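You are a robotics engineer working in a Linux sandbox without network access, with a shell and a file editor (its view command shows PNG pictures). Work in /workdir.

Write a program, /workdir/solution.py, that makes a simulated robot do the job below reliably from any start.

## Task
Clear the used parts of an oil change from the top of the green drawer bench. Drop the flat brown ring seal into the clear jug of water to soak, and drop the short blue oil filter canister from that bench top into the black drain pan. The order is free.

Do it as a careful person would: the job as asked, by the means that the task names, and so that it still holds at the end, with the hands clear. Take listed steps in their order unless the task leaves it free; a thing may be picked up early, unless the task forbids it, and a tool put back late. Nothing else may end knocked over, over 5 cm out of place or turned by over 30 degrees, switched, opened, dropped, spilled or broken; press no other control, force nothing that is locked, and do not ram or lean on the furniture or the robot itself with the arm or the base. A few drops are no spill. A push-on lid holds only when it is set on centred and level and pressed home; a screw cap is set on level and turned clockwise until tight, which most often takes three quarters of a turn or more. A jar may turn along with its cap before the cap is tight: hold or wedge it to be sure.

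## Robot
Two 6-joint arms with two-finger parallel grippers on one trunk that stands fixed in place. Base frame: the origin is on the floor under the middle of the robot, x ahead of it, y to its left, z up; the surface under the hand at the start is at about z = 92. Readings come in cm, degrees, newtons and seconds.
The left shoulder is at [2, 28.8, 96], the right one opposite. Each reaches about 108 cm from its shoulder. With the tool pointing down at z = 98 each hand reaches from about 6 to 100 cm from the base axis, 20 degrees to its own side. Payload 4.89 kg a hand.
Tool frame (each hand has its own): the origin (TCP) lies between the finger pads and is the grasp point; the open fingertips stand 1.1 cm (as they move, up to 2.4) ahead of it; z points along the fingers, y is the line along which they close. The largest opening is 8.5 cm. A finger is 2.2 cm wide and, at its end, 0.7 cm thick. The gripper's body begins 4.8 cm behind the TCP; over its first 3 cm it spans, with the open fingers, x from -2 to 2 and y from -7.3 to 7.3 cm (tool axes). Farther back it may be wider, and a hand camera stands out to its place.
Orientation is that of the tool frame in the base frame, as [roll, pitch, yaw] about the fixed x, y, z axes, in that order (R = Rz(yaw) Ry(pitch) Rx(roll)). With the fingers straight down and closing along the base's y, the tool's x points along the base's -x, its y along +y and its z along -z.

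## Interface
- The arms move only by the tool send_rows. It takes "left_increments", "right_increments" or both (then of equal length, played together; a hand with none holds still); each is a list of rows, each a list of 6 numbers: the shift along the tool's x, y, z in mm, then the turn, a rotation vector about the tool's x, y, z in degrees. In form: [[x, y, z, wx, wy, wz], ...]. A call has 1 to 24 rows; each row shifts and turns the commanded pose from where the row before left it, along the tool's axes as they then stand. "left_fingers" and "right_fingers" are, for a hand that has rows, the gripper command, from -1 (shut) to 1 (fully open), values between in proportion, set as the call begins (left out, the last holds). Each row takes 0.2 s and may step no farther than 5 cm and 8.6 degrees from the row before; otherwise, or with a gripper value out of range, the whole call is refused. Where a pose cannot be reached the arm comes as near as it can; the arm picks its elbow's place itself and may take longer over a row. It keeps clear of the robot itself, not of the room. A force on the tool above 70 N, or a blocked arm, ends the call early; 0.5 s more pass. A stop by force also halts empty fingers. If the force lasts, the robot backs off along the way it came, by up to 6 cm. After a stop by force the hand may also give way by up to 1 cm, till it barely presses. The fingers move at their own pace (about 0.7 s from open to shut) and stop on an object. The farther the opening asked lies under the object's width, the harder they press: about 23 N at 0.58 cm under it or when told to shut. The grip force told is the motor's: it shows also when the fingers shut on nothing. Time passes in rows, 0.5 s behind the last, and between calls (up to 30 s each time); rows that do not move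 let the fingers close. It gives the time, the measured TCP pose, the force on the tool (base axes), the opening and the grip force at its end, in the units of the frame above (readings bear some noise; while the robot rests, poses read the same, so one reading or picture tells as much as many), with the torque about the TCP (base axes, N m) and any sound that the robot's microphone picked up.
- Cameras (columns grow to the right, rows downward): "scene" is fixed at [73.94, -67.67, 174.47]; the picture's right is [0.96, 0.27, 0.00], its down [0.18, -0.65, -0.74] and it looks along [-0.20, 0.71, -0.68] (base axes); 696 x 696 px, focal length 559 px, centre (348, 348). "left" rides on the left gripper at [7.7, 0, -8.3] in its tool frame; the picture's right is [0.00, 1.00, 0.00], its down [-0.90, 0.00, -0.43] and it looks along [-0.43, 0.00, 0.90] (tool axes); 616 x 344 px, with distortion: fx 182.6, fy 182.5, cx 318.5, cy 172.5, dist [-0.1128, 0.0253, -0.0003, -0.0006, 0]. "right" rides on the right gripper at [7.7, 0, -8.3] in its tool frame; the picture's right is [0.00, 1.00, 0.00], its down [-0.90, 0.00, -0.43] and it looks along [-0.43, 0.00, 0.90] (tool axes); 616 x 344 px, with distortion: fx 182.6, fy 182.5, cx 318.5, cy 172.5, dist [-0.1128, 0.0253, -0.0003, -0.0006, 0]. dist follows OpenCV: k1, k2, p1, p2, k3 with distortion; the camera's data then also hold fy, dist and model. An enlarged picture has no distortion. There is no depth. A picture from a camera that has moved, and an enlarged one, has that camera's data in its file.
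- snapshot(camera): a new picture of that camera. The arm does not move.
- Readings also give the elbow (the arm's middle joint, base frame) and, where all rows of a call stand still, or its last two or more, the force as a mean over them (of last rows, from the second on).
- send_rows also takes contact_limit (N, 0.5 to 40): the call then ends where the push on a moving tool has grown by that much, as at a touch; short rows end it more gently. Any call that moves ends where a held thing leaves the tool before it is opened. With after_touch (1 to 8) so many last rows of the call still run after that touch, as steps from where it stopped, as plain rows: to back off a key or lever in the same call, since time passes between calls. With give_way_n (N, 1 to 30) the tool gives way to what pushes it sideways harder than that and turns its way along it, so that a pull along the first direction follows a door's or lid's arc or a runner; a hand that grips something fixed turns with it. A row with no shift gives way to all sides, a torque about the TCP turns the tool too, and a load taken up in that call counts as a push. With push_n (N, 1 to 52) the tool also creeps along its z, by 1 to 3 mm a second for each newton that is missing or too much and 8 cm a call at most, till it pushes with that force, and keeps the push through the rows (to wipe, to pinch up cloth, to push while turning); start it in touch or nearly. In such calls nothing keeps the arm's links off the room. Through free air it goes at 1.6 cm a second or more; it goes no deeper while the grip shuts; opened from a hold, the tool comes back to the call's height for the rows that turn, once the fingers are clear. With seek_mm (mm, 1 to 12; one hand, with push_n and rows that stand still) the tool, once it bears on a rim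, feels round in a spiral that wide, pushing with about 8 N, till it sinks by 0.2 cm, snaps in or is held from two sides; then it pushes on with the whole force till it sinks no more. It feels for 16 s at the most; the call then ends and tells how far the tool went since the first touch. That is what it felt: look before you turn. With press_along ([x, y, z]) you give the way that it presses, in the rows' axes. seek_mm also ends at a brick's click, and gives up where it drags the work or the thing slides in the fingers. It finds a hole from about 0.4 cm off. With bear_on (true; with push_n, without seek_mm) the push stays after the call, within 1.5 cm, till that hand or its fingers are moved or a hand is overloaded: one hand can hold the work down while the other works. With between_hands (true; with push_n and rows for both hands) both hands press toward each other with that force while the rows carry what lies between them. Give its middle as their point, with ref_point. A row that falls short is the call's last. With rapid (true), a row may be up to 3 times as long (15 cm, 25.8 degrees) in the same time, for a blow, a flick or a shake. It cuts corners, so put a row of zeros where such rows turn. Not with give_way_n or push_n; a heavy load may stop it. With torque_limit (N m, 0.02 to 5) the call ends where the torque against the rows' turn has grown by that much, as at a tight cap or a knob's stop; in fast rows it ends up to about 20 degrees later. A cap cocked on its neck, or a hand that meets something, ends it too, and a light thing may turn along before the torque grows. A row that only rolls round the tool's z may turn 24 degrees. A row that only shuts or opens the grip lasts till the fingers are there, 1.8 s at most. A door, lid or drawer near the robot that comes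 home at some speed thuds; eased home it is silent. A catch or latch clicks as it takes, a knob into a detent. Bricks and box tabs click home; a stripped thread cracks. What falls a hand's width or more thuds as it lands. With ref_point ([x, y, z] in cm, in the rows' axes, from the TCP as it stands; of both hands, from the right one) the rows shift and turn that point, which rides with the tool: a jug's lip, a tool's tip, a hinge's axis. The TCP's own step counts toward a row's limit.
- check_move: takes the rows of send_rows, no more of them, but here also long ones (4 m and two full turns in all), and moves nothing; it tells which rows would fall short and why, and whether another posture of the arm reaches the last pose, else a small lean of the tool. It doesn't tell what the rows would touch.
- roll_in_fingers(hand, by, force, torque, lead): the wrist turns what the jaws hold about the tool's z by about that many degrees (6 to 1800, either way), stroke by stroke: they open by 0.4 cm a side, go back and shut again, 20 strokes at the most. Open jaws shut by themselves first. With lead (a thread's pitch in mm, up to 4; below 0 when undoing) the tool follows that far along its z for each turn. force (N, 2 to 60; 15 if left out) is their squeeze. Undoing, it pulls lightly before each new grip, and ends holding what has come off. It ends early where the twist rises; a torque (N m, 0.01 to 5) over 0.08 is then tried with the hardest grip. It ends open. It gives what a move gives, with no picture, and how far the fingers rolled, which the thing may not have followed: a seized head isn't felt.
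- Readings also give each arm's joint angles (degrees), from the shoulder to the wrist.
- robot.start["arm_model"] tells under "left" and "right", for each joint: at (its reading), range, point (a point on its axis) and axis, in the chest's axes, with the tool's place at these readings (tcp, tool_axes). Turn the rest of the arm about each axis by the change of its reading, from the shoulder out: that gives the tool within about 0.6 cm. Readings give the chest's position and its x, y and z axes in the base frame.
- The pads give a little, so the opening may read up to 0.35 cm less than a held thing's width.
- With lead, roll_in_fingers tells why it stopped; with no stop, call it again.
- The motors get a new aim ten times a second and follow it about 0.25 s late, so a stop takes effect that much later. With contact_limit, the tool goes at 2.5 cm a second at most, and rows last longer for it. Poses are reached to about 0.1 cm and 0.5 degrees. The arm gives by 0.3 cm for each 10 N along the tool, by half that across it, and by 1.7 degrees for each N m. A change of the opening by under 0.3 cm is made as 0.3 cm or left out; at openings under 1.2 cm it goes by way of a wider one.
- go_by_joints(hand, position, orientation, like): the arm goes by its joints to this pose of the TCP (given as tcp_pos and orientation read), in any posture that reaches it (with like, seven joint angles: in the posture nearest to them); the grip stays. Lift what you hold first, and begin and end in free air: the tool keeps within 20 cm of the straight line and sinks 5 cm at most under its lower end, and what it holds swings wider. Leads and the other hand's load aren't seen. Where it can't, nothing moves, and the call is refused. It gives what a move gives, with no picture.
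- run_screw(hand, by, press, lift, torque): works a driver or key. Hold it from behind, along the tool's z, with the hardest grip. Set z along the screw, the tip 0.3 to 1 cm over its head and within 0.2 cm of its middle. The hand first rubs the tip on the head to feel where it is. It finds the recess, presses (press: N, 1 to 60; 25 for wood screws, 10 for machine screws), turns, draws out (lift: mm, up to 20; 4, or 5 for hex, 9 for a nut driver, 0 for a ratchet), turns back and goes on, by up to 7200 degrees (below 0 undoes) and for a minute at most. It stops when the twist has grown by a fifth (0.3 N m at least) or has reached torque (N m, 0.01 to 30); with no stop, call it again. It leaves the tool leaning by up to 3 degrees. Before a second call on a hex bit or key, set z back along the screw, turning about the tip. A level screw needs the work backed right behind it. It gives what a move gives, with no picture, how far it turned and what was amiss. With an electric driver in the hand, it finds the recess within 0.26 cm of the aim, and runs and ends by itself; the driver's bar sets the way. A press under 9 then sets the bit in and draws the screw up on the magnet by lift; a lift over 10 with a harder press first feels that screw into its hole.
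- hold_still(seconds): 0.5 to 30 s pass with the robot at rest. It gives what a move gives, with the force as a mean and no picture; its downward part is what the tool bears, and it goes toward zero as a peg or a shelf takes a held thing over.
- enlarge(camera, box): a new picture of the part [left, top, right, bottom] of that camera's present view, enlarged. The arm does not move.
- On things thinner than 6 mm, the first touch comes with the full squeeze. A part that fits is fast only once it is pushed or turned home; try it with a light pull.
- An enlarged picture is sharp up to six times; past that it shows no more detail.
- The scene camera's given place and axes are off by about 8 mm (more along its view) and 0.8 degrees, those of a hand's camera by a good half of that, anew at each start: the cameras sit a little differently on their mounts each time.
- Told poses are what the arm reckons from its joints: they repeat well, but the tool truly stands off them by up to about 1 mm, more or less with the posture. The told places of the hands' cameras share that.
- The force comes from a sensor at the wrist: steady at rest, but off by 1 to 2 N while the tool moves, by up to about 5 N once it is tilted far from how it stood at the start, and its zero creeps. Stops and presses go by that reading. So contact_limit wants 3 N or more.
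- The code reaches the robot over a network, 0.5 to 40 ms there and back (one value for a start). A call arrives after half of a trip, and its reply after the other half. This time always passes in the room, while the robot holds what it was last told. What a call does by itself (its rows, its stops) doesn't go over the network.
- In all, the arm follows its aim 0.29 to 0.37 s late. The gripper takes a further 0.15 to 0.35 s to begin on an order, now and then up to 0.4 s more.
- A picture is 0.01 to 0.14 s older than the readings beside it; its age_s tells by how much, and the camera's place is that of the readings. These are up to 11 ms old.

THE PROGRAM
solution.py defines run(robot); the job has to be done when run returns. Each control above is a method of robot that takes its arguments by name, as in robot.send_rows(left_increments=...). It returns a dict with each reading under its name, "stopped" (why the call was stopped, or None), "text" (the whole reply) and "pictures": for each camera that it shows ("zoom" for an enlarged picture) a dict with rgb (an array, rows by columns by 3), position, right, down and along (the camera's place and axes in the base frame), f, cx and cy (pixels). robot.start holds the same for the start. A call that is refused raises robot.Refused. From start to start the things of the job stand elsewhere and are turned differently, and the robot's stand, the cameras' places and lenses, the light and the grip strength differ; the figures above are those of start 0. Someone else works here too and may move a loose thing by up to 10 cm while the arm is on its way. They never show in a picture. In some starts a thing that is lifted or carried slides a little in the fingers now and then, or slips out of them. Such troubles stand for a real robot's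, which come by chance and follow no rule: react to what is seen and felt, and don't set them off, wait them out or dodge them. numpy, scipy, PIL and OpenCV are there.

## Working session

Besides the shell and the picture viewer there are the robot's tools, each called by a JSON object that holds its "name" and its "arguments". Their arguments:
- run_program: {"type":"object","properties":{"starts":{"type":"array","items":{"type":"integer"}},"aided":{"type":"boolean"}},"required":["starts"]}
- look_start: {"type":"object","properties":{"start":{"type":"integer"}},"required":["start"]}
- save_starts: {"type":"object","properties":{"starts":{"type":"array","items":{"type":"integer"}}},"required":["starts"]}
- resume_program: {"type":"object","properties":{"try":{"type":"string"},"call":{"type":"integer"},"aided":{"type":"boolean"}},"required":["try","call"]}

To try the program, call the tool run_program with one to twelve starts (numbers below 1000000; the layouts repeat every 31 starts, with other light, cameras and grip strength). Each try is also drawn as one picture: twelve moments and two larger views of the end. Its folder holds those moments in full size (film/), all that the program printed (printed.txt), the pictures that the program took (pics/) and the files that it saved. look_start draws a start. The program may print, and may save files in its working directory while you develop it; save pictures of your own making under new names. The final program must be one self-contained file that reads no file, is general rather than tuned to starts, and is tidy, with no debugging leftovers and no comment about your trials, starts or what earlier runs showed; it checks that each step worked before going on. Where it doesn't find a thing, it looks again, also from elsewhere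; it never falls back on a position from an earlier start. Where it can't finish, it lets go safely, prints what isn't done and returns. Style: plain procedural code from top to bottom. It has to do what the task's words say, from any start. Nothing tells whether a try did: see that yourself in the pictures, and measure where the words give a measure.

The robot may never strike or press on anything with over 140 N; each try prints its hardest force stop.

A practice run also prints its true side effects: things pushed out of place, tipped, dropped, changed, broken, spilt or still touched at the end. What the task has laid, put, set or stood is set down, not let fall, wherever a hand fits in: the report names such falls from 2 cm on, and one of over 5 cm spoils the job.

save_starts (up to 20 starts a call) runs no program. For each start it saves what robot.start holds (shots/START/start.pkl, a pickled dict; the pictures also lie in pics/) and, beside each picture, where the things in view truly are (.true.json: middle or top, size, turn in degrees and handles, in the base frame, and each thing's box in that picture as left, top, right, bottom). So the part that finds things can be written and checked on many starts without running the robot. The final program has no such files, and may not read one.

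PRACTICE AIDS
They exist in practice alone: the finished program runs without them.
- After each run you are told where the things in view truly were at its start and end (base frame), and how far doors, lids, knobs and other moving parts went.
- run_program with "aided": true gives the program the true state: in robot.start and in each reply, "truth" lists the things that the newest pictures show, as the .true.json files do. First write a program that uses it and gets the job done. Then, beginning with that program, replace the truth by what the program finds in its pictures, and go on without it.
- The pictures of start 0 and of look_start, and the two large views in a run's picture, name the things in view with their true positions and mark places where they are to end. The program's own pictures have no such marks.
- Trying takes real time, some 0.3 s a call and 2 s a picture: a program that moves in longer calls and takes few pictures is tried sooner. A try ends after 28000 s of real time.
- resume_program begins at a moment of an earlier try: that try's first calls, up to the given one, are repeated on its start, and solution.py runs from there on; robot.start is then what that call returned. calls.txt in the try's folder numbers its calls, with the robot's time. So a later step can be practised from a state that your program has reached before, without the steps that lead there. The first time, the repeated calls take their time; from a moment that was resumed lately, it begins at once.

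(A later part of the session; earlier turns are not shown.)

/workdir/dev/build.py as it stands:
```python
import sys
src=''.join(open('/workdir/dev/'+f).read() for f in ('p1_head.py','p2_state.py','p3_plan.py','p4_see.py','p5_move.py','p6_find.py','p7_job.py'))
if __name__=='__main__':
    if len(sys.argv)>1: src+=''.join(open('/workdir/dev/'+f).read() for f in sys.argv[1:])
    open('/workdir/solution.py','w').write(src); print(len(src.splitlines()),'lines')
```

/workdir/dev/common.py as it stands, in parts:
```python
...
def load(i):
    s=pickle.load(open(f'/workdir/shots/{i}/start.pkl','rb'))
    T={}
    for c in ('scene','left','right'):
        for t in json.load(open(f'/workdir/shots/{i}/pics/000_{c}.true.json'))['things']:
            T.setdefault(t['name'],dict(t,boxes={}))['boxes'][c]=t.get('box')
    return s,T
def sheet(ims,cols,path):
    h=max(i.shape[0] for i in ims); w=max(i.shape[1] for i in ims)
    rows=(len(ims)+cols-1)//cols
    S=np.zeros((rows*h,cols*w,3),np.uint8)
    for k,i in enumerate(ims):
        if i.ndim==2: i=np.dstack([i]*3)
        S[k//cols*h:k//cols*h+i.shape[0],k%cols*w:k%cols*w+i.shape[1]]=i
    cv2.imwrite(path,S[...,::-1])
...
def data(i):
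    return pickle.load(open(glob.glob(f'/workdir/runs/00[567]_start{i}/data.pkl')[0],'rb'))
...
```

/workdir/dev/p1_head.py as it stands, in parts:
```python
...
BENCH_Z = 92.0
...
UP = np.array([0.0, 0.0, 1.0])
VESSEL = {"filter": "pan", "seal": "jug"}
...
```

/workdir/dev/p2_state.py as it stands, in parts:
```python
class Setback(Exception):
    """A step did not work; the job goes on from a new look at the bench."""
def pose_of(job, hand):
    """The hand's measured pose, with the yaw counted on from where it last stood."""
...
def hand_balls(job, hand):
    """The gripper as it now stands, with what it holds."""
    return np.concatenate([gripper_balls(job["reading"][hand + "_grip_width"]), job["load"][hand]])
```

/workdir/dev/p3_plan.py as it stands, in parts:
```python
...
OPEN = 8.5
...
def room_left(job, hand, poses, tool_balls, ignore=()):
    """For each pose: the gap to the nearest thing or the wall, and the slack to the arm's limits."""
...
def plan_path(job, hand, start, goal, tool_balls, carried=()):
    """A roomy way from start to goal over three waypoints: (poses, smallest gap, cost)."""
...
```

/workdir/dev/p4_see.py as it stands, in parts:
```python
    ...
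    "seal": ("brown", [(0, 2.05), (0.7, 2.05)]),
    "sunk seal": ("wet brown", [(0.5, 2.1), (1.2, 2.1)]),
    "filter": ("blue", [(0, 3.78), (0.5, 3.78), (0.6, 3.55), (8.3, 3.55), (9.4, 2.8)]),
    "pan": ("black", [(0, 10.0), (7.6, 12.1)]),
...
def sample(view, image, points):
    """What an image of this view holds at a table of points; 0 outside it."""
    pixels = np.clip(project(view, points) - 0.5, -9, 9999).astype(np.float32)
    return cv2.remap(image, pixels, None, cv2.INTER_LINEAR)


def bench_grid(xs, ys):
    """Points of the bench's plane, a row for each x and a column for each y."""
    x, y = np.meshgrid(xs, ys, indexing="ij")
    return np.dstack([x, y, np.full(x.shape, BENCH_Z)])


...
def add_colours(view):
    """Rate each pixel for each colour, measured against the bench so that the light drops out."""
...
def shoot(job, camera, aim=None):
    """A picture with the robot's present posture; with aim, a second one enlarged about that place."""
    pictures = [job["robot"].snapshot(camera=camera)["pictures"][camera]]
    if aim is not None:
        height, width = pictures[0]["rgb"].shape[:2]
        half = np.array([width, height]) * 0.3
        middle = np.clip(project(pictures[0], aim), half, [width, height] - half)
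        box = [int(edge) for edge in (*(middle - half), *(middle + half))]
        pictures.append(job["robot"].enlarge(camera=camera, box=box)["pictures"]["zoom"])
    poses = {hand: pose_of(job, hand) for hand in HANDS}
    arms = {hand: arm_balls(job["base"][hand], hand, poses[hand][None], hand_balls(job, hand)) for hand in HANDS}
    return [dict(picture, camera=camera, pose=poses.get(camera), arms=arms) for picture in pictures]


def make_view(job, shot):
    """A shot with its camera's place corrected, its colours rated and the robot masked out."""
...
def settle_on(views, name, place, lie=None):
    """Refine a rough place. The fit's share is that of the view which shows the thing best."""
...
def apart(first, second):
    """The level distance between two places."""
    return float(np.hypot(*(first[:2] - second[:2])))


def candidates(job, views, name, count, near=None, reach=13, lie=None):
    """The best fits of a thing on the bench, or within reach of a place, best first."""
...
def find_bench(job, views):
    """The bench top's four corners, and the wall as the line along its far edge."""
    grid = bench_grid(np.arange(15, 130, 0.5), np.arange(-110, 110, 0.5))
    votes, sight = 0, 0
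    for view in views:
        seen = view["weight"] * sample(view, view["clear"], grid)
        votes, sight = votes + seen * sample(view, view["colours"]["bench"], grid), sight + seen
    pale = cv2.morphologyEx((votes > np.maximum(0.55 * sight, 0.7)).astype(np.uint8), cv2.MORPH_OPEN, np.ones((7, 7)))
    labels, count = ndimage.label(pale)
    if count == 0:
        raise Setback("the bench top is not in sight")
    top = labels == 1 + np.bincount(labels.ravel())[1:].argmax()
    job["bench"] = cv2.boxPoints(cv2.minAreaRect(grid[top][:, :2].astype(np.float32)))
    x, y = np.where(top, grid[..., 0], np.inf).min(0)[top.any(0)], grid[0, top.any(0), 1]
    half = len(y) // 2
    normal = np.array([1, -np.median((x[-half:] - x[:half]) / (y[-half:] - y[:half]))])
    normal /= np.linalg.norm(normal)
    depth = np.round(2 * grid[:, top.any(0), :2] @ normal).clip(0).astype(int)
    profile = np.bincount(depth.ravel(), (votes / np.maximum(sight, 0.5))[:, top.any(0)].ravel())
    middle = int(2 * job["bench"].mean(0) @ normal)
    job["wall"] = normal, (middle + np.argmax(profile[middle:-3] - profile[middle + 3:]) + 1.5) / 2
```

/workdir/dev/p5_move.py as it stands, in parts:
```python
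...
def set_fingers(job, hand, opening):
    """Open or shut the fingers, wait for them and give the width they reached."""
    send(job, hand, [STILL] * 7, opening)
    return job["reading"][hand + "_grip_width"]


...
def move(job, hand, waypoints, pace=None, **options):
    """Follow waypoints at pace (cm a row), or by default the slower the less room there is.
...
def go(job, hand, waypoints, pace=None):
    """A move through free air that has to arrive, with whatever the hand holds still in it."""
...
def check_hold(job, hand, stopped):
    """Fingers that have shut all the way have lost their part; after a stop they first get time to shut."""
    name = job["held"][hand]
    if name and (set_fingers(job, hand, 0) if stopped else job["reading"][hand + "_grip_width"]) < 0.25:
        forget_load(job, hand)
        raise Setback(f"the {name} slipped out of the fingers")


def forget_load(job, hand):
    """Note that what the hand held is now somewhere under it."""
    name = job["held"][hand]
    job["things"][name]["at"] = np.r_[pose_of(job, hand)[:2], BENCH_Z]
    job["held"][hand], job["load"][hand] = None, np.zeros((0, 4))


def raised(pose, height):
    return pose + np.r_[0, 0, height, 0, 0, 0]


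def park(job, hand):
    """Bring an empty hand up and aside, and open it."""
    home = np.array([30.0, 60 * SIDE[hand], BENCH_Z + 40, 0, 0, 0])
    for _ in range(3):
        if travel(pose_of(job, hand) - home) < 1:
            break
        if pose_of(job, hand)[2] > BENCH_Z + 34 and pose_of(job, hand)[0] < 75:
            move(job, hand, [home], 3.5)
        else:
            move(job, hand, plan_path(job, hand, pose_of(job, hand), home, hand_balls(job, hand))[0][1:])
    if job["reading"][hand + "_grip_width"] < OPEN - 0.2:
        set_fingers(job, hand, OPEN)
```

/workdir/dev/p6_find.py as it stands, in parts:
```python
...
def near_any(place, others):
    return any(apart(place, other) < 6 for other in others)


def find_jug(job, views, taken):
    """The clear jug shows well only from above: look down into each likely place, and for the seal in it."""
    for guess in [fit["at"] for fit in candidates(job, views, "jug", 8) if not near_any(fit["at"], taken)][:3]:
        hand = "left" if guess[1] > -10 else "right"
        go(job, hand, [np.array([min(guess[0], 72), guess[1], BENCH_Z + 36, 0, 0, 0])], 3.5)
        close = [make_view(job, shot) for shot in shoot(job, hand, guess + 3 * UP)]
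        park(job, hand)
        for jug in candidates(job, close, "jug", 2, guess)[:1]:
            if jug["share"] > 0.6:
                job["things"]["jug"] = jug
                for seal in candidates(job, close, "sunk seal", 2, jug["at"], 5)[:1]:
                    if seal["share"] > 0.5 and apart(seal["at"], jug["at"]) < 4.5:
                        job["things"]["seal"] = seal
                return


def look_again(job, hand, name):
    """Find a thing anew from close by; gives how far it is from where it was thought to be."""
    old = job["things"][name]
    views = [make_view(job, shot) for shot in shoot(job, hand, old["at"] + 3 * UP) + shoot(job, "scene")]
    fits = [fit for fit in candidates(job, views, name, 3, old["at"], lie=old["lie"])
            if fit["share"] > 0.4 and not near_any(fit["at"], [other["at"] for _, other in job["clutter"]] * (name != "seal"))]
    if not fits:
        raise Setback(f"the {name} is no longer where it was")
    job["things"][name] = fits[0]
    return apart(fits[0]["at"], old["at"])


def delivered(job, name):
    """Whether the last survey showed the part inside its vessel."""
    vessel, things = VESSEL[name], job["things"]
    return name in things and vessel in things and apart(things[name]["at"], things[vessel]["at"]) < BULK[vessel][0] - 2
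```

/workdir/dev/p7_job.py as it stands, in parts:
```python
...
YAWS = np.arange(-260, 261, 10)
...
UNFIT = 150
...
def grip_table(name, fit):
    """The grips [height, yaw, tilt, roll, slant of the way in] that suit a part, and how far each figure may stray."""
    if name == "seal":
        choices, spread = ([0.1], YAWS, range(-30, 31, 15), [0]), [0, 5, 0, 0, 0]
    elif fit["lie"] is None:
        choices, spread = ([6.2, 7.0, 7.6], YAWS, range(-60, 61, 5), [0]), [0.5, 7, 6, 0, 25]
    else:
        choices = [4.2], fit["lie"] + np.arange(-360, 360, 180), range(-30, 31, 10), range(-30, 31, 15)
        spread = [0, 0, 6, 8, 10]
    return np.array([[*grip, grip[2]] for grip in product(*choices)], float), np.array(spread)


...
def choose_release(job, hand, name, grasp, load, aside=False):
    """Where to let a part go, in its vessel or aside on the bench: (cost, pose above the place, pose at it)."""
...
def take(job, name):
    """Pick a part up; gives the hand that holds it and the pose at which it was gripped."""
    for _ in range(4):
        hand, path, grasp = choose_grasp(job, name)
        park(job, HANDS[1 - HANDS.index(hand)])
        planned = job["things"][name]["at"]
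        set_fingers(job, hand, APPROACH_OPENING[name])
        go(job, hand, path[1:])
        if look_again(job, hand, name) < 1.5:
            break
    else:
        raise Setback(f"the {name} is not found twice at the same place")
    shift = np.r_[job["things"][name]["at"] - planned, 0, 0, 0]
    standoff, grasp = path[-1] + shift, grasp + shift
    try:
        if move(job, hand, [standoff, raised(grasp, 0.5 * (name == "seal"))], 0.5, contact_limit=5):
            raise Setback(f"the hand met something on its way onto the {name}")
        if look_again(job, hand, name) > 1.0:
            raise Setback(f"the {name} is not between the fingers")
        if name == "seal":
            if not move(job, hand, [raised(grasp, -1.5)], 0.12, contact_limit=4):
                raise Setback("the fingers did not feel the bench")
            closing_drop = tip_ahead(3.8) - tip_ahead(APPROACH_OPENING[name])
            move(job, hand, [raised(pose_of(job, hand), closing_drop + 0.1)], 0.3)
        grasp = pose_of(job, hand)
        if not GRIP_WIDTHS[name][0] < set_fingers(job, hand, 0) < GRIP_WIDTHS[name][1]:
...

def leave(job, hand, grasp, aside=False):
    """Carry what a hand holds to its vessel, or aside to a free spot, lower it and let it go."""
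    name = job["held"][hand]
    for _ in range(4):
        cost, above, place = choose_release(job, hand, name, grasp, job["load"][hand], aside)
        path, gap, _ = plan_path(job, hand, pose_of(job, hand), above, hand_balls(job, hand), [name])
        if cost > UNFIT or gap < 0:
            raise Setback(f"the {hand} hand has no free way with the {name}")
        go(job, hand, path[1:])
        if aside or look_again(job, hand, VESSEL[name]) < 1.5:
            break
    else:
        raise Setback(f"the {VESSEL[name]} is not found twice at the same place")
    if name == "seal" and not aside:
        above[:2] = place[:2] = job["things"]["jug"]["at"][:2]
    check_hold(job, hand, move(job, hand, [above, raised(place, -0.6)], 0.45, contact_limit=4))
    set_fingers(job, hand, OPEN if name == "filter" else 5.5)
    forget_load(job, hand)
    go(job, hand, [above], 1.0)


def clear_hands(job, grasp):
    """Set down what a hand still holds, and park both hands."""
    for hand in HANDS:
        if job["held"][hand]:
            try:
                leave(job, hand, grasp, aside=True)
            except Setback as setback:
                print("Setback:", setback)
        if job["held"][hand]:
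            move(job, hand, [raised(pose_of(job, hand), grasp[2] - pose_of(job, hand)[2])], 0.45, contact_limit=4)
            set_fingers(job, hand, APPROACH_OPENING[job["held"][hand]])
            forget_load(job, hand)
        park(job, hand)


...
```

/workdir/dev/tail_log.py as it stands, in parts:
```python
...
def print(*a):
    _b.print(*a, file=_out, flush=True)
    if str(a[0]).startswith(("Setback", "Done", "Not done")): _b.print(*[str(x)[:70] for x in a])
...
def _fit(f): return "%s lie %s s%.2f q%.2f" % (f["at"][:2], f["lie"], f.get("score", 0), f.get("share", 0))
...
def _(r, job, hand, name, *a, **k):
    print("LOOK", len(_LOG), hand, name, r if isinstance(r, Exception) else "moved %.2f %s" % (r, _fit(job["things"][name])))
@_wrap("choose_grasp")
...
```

View /workdir/dev/a.png

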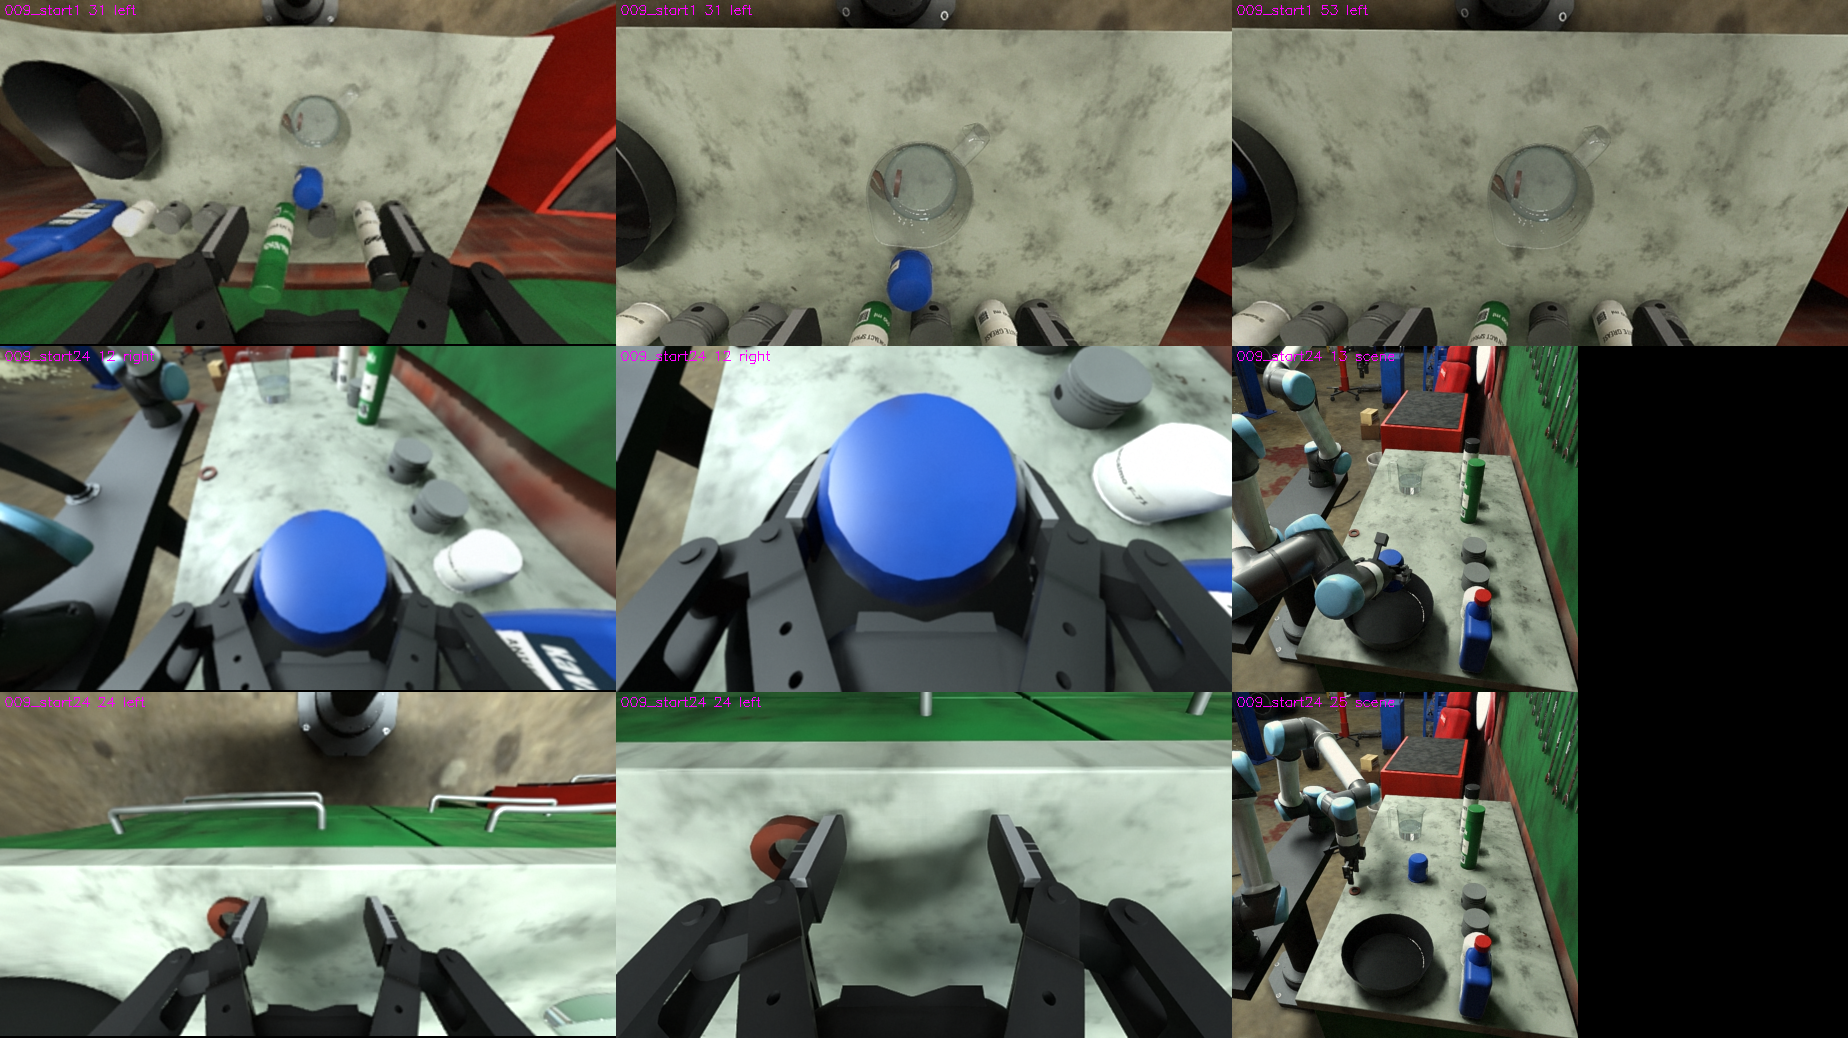

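```bash
cd /workdir/dev; cat > t_handle.py <<'E'
import pickle,build,glob
from common import *
exec(build.src)
np.set_printoptions(precision=2,suppress=True,linewidth=200)
Ws=pickle.load(open('worlds.pkl','rb'))
def handle(view,at):
    grey=np.log(view['rgb'].astype(np.float32).mean(2)+8)
    crisp=np.abs(cv2.GaussianBlur(grey,(0,0),0.9)-cv2.GaussianBlur(grey,(0,0),1.8))
    turns=np.radians(np.arange(0,360,5))
    bar=np.array([[r,s,z] for r,z in ((7.2,12.3),(7.8,12.3),(8.4,12),(9,11.5),(9.6,10.5),(10,9)) for s in (-1,-.5,0,.5,1)])
    P=np.array([Rotation.from_euler('z',t).apply(bar) for t in turns])+at
    e=sample(view,crisp,P); b=sample(view,view['colours']['bench'],P)
    e=np.sort(e,1)[:,8:].mean(1)
    return np.degrees(turns),e,b.mean(1)
ims=[]
for i in range(31):
    D=data(i); tag,c,p,st=D['shots'][-1][:4]
    job=dict(yaw={'left':0,'right':0},reading=st); v=dict(p); add_colours(v); v['clear']=np.ones(p['rgb'].shape[:2],np.float32); v['weight']=1
    f=settle_on([v],'jug',np.r_[Ws[i]['jug'],92]); T,e,b=handle(v,f['at'])
    e2=e*(b>0.6); k=e2.argmax(); far=np.abs((T-T[k]+180)%360-180)>30
    g=bench_grid(np.arange(-12,12,.11),np.arange(-12,12,.11))+np.r_[f['at'][:2],11.5]; ims.append(sample(v,v['rgb'],g))
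    g=bench_grid(np.arange(-6,6,.1),np.arange(-6,6,.1))+np.r_[0,0,3]; m=np.hypot(g[...,0],g[...,1])<5.0
    print(i,'err %4.0f'%((T[k]-Ws[i]['jugyaw']+180)%360-180),'ratio %.2f'%(e2[k]/e2[far].max()),'brown %.2f'%((sample(v,v['colours']['wet brown'],g+np.r_[f['at'][:2],0])*m).sum()*.01),end=' | ' if i%3<2 else '\n')
sheet(ims,8,'a.png')
E
OMP_NUM_THREADS=1 python3 t_handle.py
```

```text
0 err   13 ratio 2.03 brown 0.01 | 1 err -155 ratio 1.46 brown 0.00 | 2 err    4 ratio 2.54 brown 0.12
3 err -176 ratio 3.22 brown 0.06 | 4 err    5 ratio 1.68 brown 0.04 | 5 err   74 ratio 1.44 brown 0.05
6 err -178 ratio 1.70 brown 0.03 | 7 err -115 ratio 2.55 brown 0.10 | 8 err  -32 ratio 1.66 brown 0.03
9 err   90 ratio 2.42 brown 0.00 | 10 err    5 ratio 1.78 brown 0.01 | 11 err   -6 ratio 1.41 brown 0.00
12 err   -3 ratio 2.10 brown 0.10 | 13 err   13 ratio 1.17 brown 0.01 | 14 err   -2 ratio 1.96 brown 0.06
15 err  135 ratio 1.06 brown 0.02 | 16 err  172 ratio 1.74 brown 0.04 | 17 err    5 ratio 1.54 brown 0.18
18 err  136 ratio 1.32 brown 0.05 | 19 err    0 ratio 1.79 brown 0.39 | 20 err -136 ratio 4.01 brown 0.01
21 err -158 ratio 1.32 brown 0.17 | 22 err  144 ratio 1.11 brown 0.04 | 23 err   81 ratio 2.55 brown 0.10
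24 err  177 ratio 1.50 brown 0.26 | 25 err   10 ratio 2.50 brown 0.00 | 26 err    8 ratio 1.53 brown 0.01
27 err    3 ratio 1.10 brown 0.09 | 28 err   -4 ratio 2.47 brown 0.05 | 29 err   -1 ratio 2.83 brown 0.01
30 err   -3 ratio 1.04 brown 0.01 | 
```

View /workdir/dev/a.png

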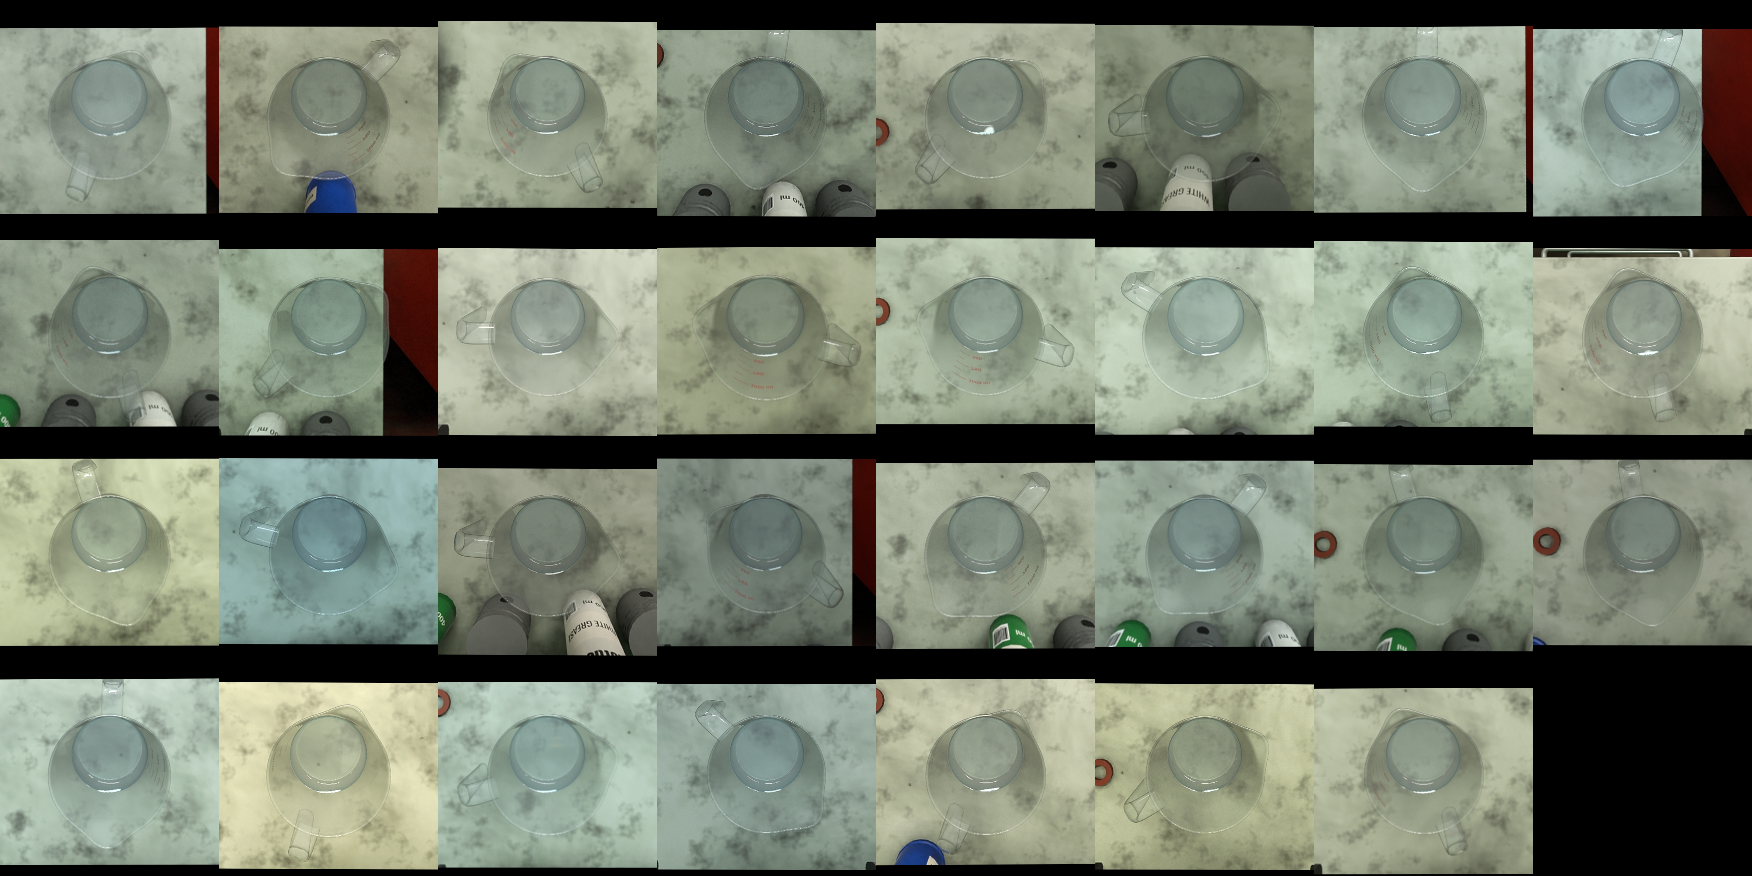

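```bash
cd /workdir/dev; python3 - <<'E'
s=open('p4_see.py').read()
s=s.replace('''    middle = int(2 * job["bench"].mean(0) @ normal)
    job["wall"] = normal, (middle + np.argmax(profile[middle:-3] - profile[middle + 3:]) + 1.5) / 2
''','''    first = int(2 * ((job["bench"] @ normal).max() - 7))
    job["wall"] = normal, (first + np.argmax(profile[first:-3] - profile[first + 3:]) + 1.5) / 2
''')
s=s.replace('''    "sunk seal": ("wet brown", [(0.5, 2.1), (1.2, 2.1)]),\n''','')
s=s.replace('''        half = np.array([width, height]) * 0.3
''','''        half = np.array([width / height, 1]) * min(0.3 * height, 15 * pictures[0]["f"] / np.linalg.norm(aim - pictures[0]["position"]))
''')
open('p4_see.py','w').write(s)

s=open('p6_find.py').read()
a=s.index('def find_jug'); b=s.index('def delivered')
s=s[:a]+'''def find_jug(job, views, taken):
    """The clear jug shows well only from above: look down into each likely place, and for the seal in it."""
    for guess in [fit["at"] for fit in candidates(job, views, "jug", 8) if not near_any(fit["at"], taken)][:3]:
        hand = "left" if guess[1] > 0 else "right"
        move(job, hand, [np.array([min(guess[0] + 9, job["wall"][1] - 14), guess[1], BENCH_Z + 34, 0, 22, 0])], 3.5)
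        close = [make_view(job, shot) for shot in shoot(job, hand, guess + 3 * UP)]
        park(job, hand)
        fits = candidates(job, close, "jug", 2, guess)
        if fits and fits[0]["share"] > 0.6:
            job["things"]["jug"] = fits[0]
            disc = bench_grid(np.arange(-5, 5, 0.1), np.arange(-5, 5, 0.1))
            brown = sample(close[-1], close[-1]["colours"]["wet brown"], disc + [*fits[0]["at"][:2], 3])
            if 0.01 * brown[np.hypot(disc[..., 0], disc[..., 1]) < 5].sum() > 0.9:
                job["things"]["seal"] = dict(fits[0])
            return


def look_again(job, hand, name):
    """A new fit of a thing from close by, or None if it does not show."""
    old, clutter = job["things"][name], [other["at"] for _, other in job["clutter"]]
    views = [make_view(job, shot) for shot in shoot(job, hand, old["at"] + 3 * UP) + shoot(job, "scene")]
    for fit in candidates(job, views, name, 3, old["at"], lie=old["lie"]):
        if fit["share"] > 0.4 and (name == "seal" or not near_any(fit["at"], clutter)):
            return fit
    return None


def still_there(job, hand, name, within):
    """Look at a thing again, note where it is now, and tell whether that is near its former place."""
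    fit, old = look_again(job, hand, name), job["things"][name]
    if fit is None and name == "pan":
        return True  # The laden hand may hide the pan; its rim would be felt on the way down.
    if fit is None:
        raise Setback(f"the {name} is no longer where it was")
    job["things"][name] = fit
    return apart(fit["at"], old["at"]) < within


'''+s[b:]
open('p6_find.py','w').write(s)

s=open('p5_move.py').read()
s=s.replace('''        forget_load(job, hand)
        raise Setback(f"the {name} slipped''','''        forget_load(job, hand)
        rise(job, hand)
        raise Setback(f"the {name} slipped''')
s=s.replace('''def park(''','''def rise(job, hand):
    """Lift a hand straight off what may be under it, as far as there is room."""
    poses = np.array([raised(pose_of(job, hand), height) for height in range(5)])
    gap, slack = room_left(job, hand, poses, hand_balls(job, hand), list(VESSEL))
    free = np.cumprod((gap >= min(gap[0], 1.0)) & (slack >= min(slack[0], 0.0))).sum()
    move(job, hand, [poses[free - 1]], 0.8)


def park(''')
open('p5_move.py','w').write(s)

s=open('p7_job.py').read()
s=s.replace('if look_again(job, hand, name) < 1.5:','if still_there(job, hand, name, 1.5):').replace('if look_again(job, hand, name) > 1.0:','if not still_there(job, hand, name, 1.0):')
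a=s.index('def leave('); b=s.index('def clear_hands')
s=s[:a]+'''def leave(job, hand, grasp, aside=False):
    """Carry what a hand holds to its vessel, or aside to a free spot, lower it and let it go."""
    name = job["held"][hand]
    into_jug = name == "seal" and not aside
    for _ in range(4):
        cost, above, place = choose_release(job, hand, name, grasp, job["load"][hand], aside)
        path, gap, _ = plan_path(job, hand, pose_of(job, hand), above, hand_balls(job, hand), [name])
        if cost > UNFIT or gap < 0:
            raise Setback(f"the {hand} hand has no free way with the {name}")
        go(job, hand, path[1:])
        if not aside and not still_there(job, hand, VESSEL[name], 2.0):
            continue
        if into_jug:
            above[:2] = place[:2] = job["things"]["jug"]["at"][:2]
        check_hold(job, hand, move(job, hand, [above, raised(place, -0.6)], 0.45, contact_limit=4))
        low_enough = pose_of(job, hand)[2] < place[2] + (1 if into_jug else 5)
        if low_enough and (not into_jug or still_there(job, hand, "jug", 1.5)):
            set_fingers(job, hand, OPEN if name == "filter" else 5.5)
            forget_load(job, hand)
            go(job, hand, [above], 1.0)
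            return
        go(job, hand, [above], 1.0)
    raise Setback(f"the {name} could not be lowered into place")


'''+s[b:]
s=s.replace('[0.1], YAWS, range(-30, 31, 15), [0]), [0, 5, 0, 0, 0]','[0.1], YAWS, range(-40, 41, 10), [0]), [0, 5, 0, 0, 0]')
open('p7_job.py','w').write(s)

s=open('tail_log.py').read()
s=s.replace('''r if isinstance(r, Exception) else "moved %.2f %s" % (r, _fit(job["things"][name])))''','''r if r is None else "moved %.2f %s" % (apart(r["at"], job["things"][name]["at"]), _fit(r)))''')
open('tail_log.py','w').write(s)
E
cat > tail_hard.py <<'E'

_grip_table = grip_table
_hard = {"tilt": 20, "laid": False}
def grip_table(name, fit):
    table, spread = _grip_table(name, fit)
    if name == "seal":
        table = table[np.abs(table[:, 2]) == _hard["tilt"]]
    return table, spread
_leave = leave
def leave(job, hand, grasp, aside=False):
    if job["held"][hand] == "filter" and not _hard["laid"]:
        _hard["laid"] = True
        _hard["tilt"] = (10, 20, 30, 40)[int(abs(job["robot"].start["left_tcp_pos"][0]) * 100) % 4]
        p = pose_of(job, hand)
        go(job, hand, [raised(p, 3)]); go(job, hand, [raised(p, 2) + [0, 0, 0, 0, -55, 0]])
        set_fingers(job, hand, OPEN); forget_load(job, hand); rise(job, hand)
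        raise Setback("laid the filter down for the test")
    return _leave(job, hand, grasp, aside)
E
python3 build.py tail_log.py tail_hard.py
```

```text
974 lines
```

{"name": "run_program", "arguments": {"starts": [3,6,8,13,18,44]}}

```text
start 3: the program ran to its end; ended at 404 s after 183 calls; force stops 0; side effects: none; picture: runs/010_start3/film.png
truly, at the start (base frame, cm): shaft seal middle [62.3, 14.5, 92.3], turned -2.0 degrees; top-up jug middle [66.6, 32.8, 99.2], turned 171.0 degrees; spin-on oil filter middle [63.0, -1.5, 96.7], turned 17.0 degrees; drain pan middle [54.2, -29.5, 95.8], turned -3.0 degrees; white grease can middle [85.6, 35.1, 103.7], turned -83.0 degrees
truly, at the end (base frame, cm): shaft seal middle [62.3, 14.5, 92.3], turned -2.0 degrees; top-up jug middle [66.6, 32.8, 99.2], turned 171.0 degrees; spin-on oil filter middle [63.0, -1.5, 96.7], turned 17.0 degrees; drain pan middle [54.2, -29.5, 95.8], turned -3.0 degrees
Setback: the jug is not in sight
Setback: the jug is not in sight
Setback: the jug is not in sight
Setback: the jug is not in sight
Setback: the jug is not in sight
Setback: the jug is not in sight
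Setback: the jug is not in sight
Setback: the jug is not in sight
Not done: the filter is not seen in the pan.
Not done: the seal is not seen in the jug.

start 6: the program ran to its end; ended at 347 s after 173 calls; force stops 0; side effects: none; picture: runs/010_start6/film.png
truly, at the start (base frame, cm): shaft seal middle [62.8, 14.2, 92.3], turned -37.0 degrees; top-up jug middle [41.9, 45.8, 99.2], turned 178.0 degrees; spin-on oil filter middle [53.6, 17.5, 96.7], turned -7.0 degrees; drain pan middle [47.7, -7.1, 95.8], turned 69.0 degrees
truly, at the end (base frame, cm): shaft seal middle [62.8, 14.2, 92.3], turned -37.0 degrees; top-up jug middle [41.9, 45.8, 99.2], turned 178.0 degrees; spin-on oil filter middle [53.6, 17.5, 96.7], turned -7.0 degrees; drain pan middle [47.7, -7.1, 95.8], turned 69.0 degrees
Setback: the jug is not in sight
Setback: the jug is not in sight
Setback: the jug is not in sight
Setback: the jug is not in sight
Setback: the jug is not in sight
Setback: the jug is not in sight
Setback: the jug is not in sight
Setback: the jug is not in sight
Not done: the filter is not seen in the pan.
Not done: the seal is not seen in the jug.

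start 8: the program ran to its end; ended at 371 s after 173 calls; force stops 0; side effects: none; picture: runs/010_start8/film.png
truly, at the start (base frame, cm): shaft seal middle [33.8, 17.8, 92.3], turned 160.0 degrees; top-up jug middle [58.8, 21.9, 99.2], turned 17.0 degrees; spin-on oil filter middle [58.2, -1.1, 96.7], turned 136.0 degrees; drain pan middle [47.9, -32.9, 95.8], turned -17.0 degrees
truly, at the end (base frame, cm): shaft seal middle [33.8, 17.8, 92.3], turned 160.0 degrees; top-up jug middle [58.8, 21.9, 99.2], turned 17.0 degrees; spin-on oil filter middle [58.2, -1.1, 96.7], turned 136.0 degrees; drain pan middle [47.9, -32.9, 95.8], turned -17.0 degrees
Setback: the jug is not in sight
Setback: the jug is not in sight
Setback: the jug is not in sight
Setback: the jug is not in sight
Setback: the jug is not in sight
Setback: the jug is not in sight
Setback: the jug is not in sight
Setback: the jug is not in sight
Not done: the filter is not seen in the pan.
Not done: the seal is not seen in the jug.

start 13: the program ran to its end; ended at 394 s after 185 calls; force stops 0; side effects: none; picture: runs/010_start13/film.png
truly, at the start (base frame, cm): shaft seal middle [40.4, 6.6, 92.3], turned -19.0 degrees; top-up jug middle [51.2, 36.9, 99.2], turned -123.0 degrees; spin-on oil filter middle [60.0, 7.9, 96.7], turned -160.0 degrees; drain pan middle [53.2, -15.0, 95.8], turned 75.0 degrees; white grease can middle [73.9, 33.8, 103.7], turned -83.0 degrees; contact spray can middle [74.2, 10.7, 104.7], turned -104.0 degrees; engine piston middle [74.5, 43.0, 95.2], turned -90.0 degrees
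truly, at the end (base frame, cm): shaft seal middle [40.4, 6.6, 92.3], turned -19.0 degrees; top-up jug middle [51.2, 36.9, 99.2], turned -123.0 degrees; spin-on oil filter middle [60.0, 7.9, 96.7], turned -160.0 degrees; drain pan middle [53.2, -15.0, 95.8], turned 75.0 degrees
Setback: the jug is not in sight
Setback: the jug is not in sight
Setback: the jug is not in sight
Setback: the jug is not in sight
Setback: the jug is not in sight
Setback: the jug is not in sight
Setback: the jug is not in sight
Setback: the jug is not in sight
Not done: the filter is not seen in the pan.
Not done: the seal is not seen in the jug.

start 18: the program ran to its end; ended at 386 s after 178 calls; force stops 0; side effects: none; picture: runs/010_start18/film.png
truly, at the start (base frame, cm): shaft seal middle [55.4, 12.5, 92.3], turned -52.0 degrees; top-up jug middle [65.9, 40.3, 99.2], turned -96.0 degrees; spin-on oil filter middle [65.3, 19.2, 96.7], turned 34.0 degrees; drain pan middle [50.9, -16.5, 95.8], turned -179.0 degrees
truly, at the end (base frame, cm): shaft seal middle [55.4, 12.5, 92.3], turned -52.0 degrees; top-up jug middle [65.9, 40.3, 99.2], turned -96.0 degrees; spin-on oil filter middle [65.3, 19.2, 96.7], turned 34.0 degrees; drain pan middle [50.9, -16.5, 95.8], turned -179.0 degrees
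Setback: the jug is not in sight
Setback: the jug is not in sight
Setback: the jug is not in sight
Setback: the jug is not in sight
Setback: the jug is not in sight
Setback: the jug is not in sight
Setback: the jug is not in sight
Setback: the jug is not in sight
Not done: the filter is not seen in the pan.
Not done: the seal is not seen in the jug.

start 44: the program ran to its end; ended at 425 s after 205 calls; force stops 0; side effects: none; picture: runs/010_start44/film.png
truly, at the start (base frame, cm): shaft seal middle [40.4, 6.6, 92.3], turned -19.0 degrees; top-up jug middle [51.2, 36.9, 99.2], turned -123.0 degrees; spin-on oil filter middle [60.0, 7.9, 96.7], turned -160.0 degrees; drain pan middle [53.2, -15.0, 95.8], turned 75.0 degrees
truly, at the end (base frame, cm): shaft seal middle [38.1, 13.6, 92.3], turned -20.0 degrees; top-up jug middle [51.2, 36.9, 99.2], turned -123.0 degrees; spin-on oil filter middle [60.0, 7.9, 96.7], turned -160.0 degrees; drain pan middle [53.2, -15.0, 95.8], turned 75.0 degrees
Setback: the jug is not in sight
Setback: the jug is not in sight
Setback: the jug is not in sight
Setback: the jug is not in sight
Setback: the jug is not in sight
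Setback: the seal is not between the fingers
Setback: the jug is not in sight
Setback: the jug is not in sight
Setback: the jug is not in sight
Not done: the filter is not seen in the pan.
Not done: the seal is not seen in the jug.
```

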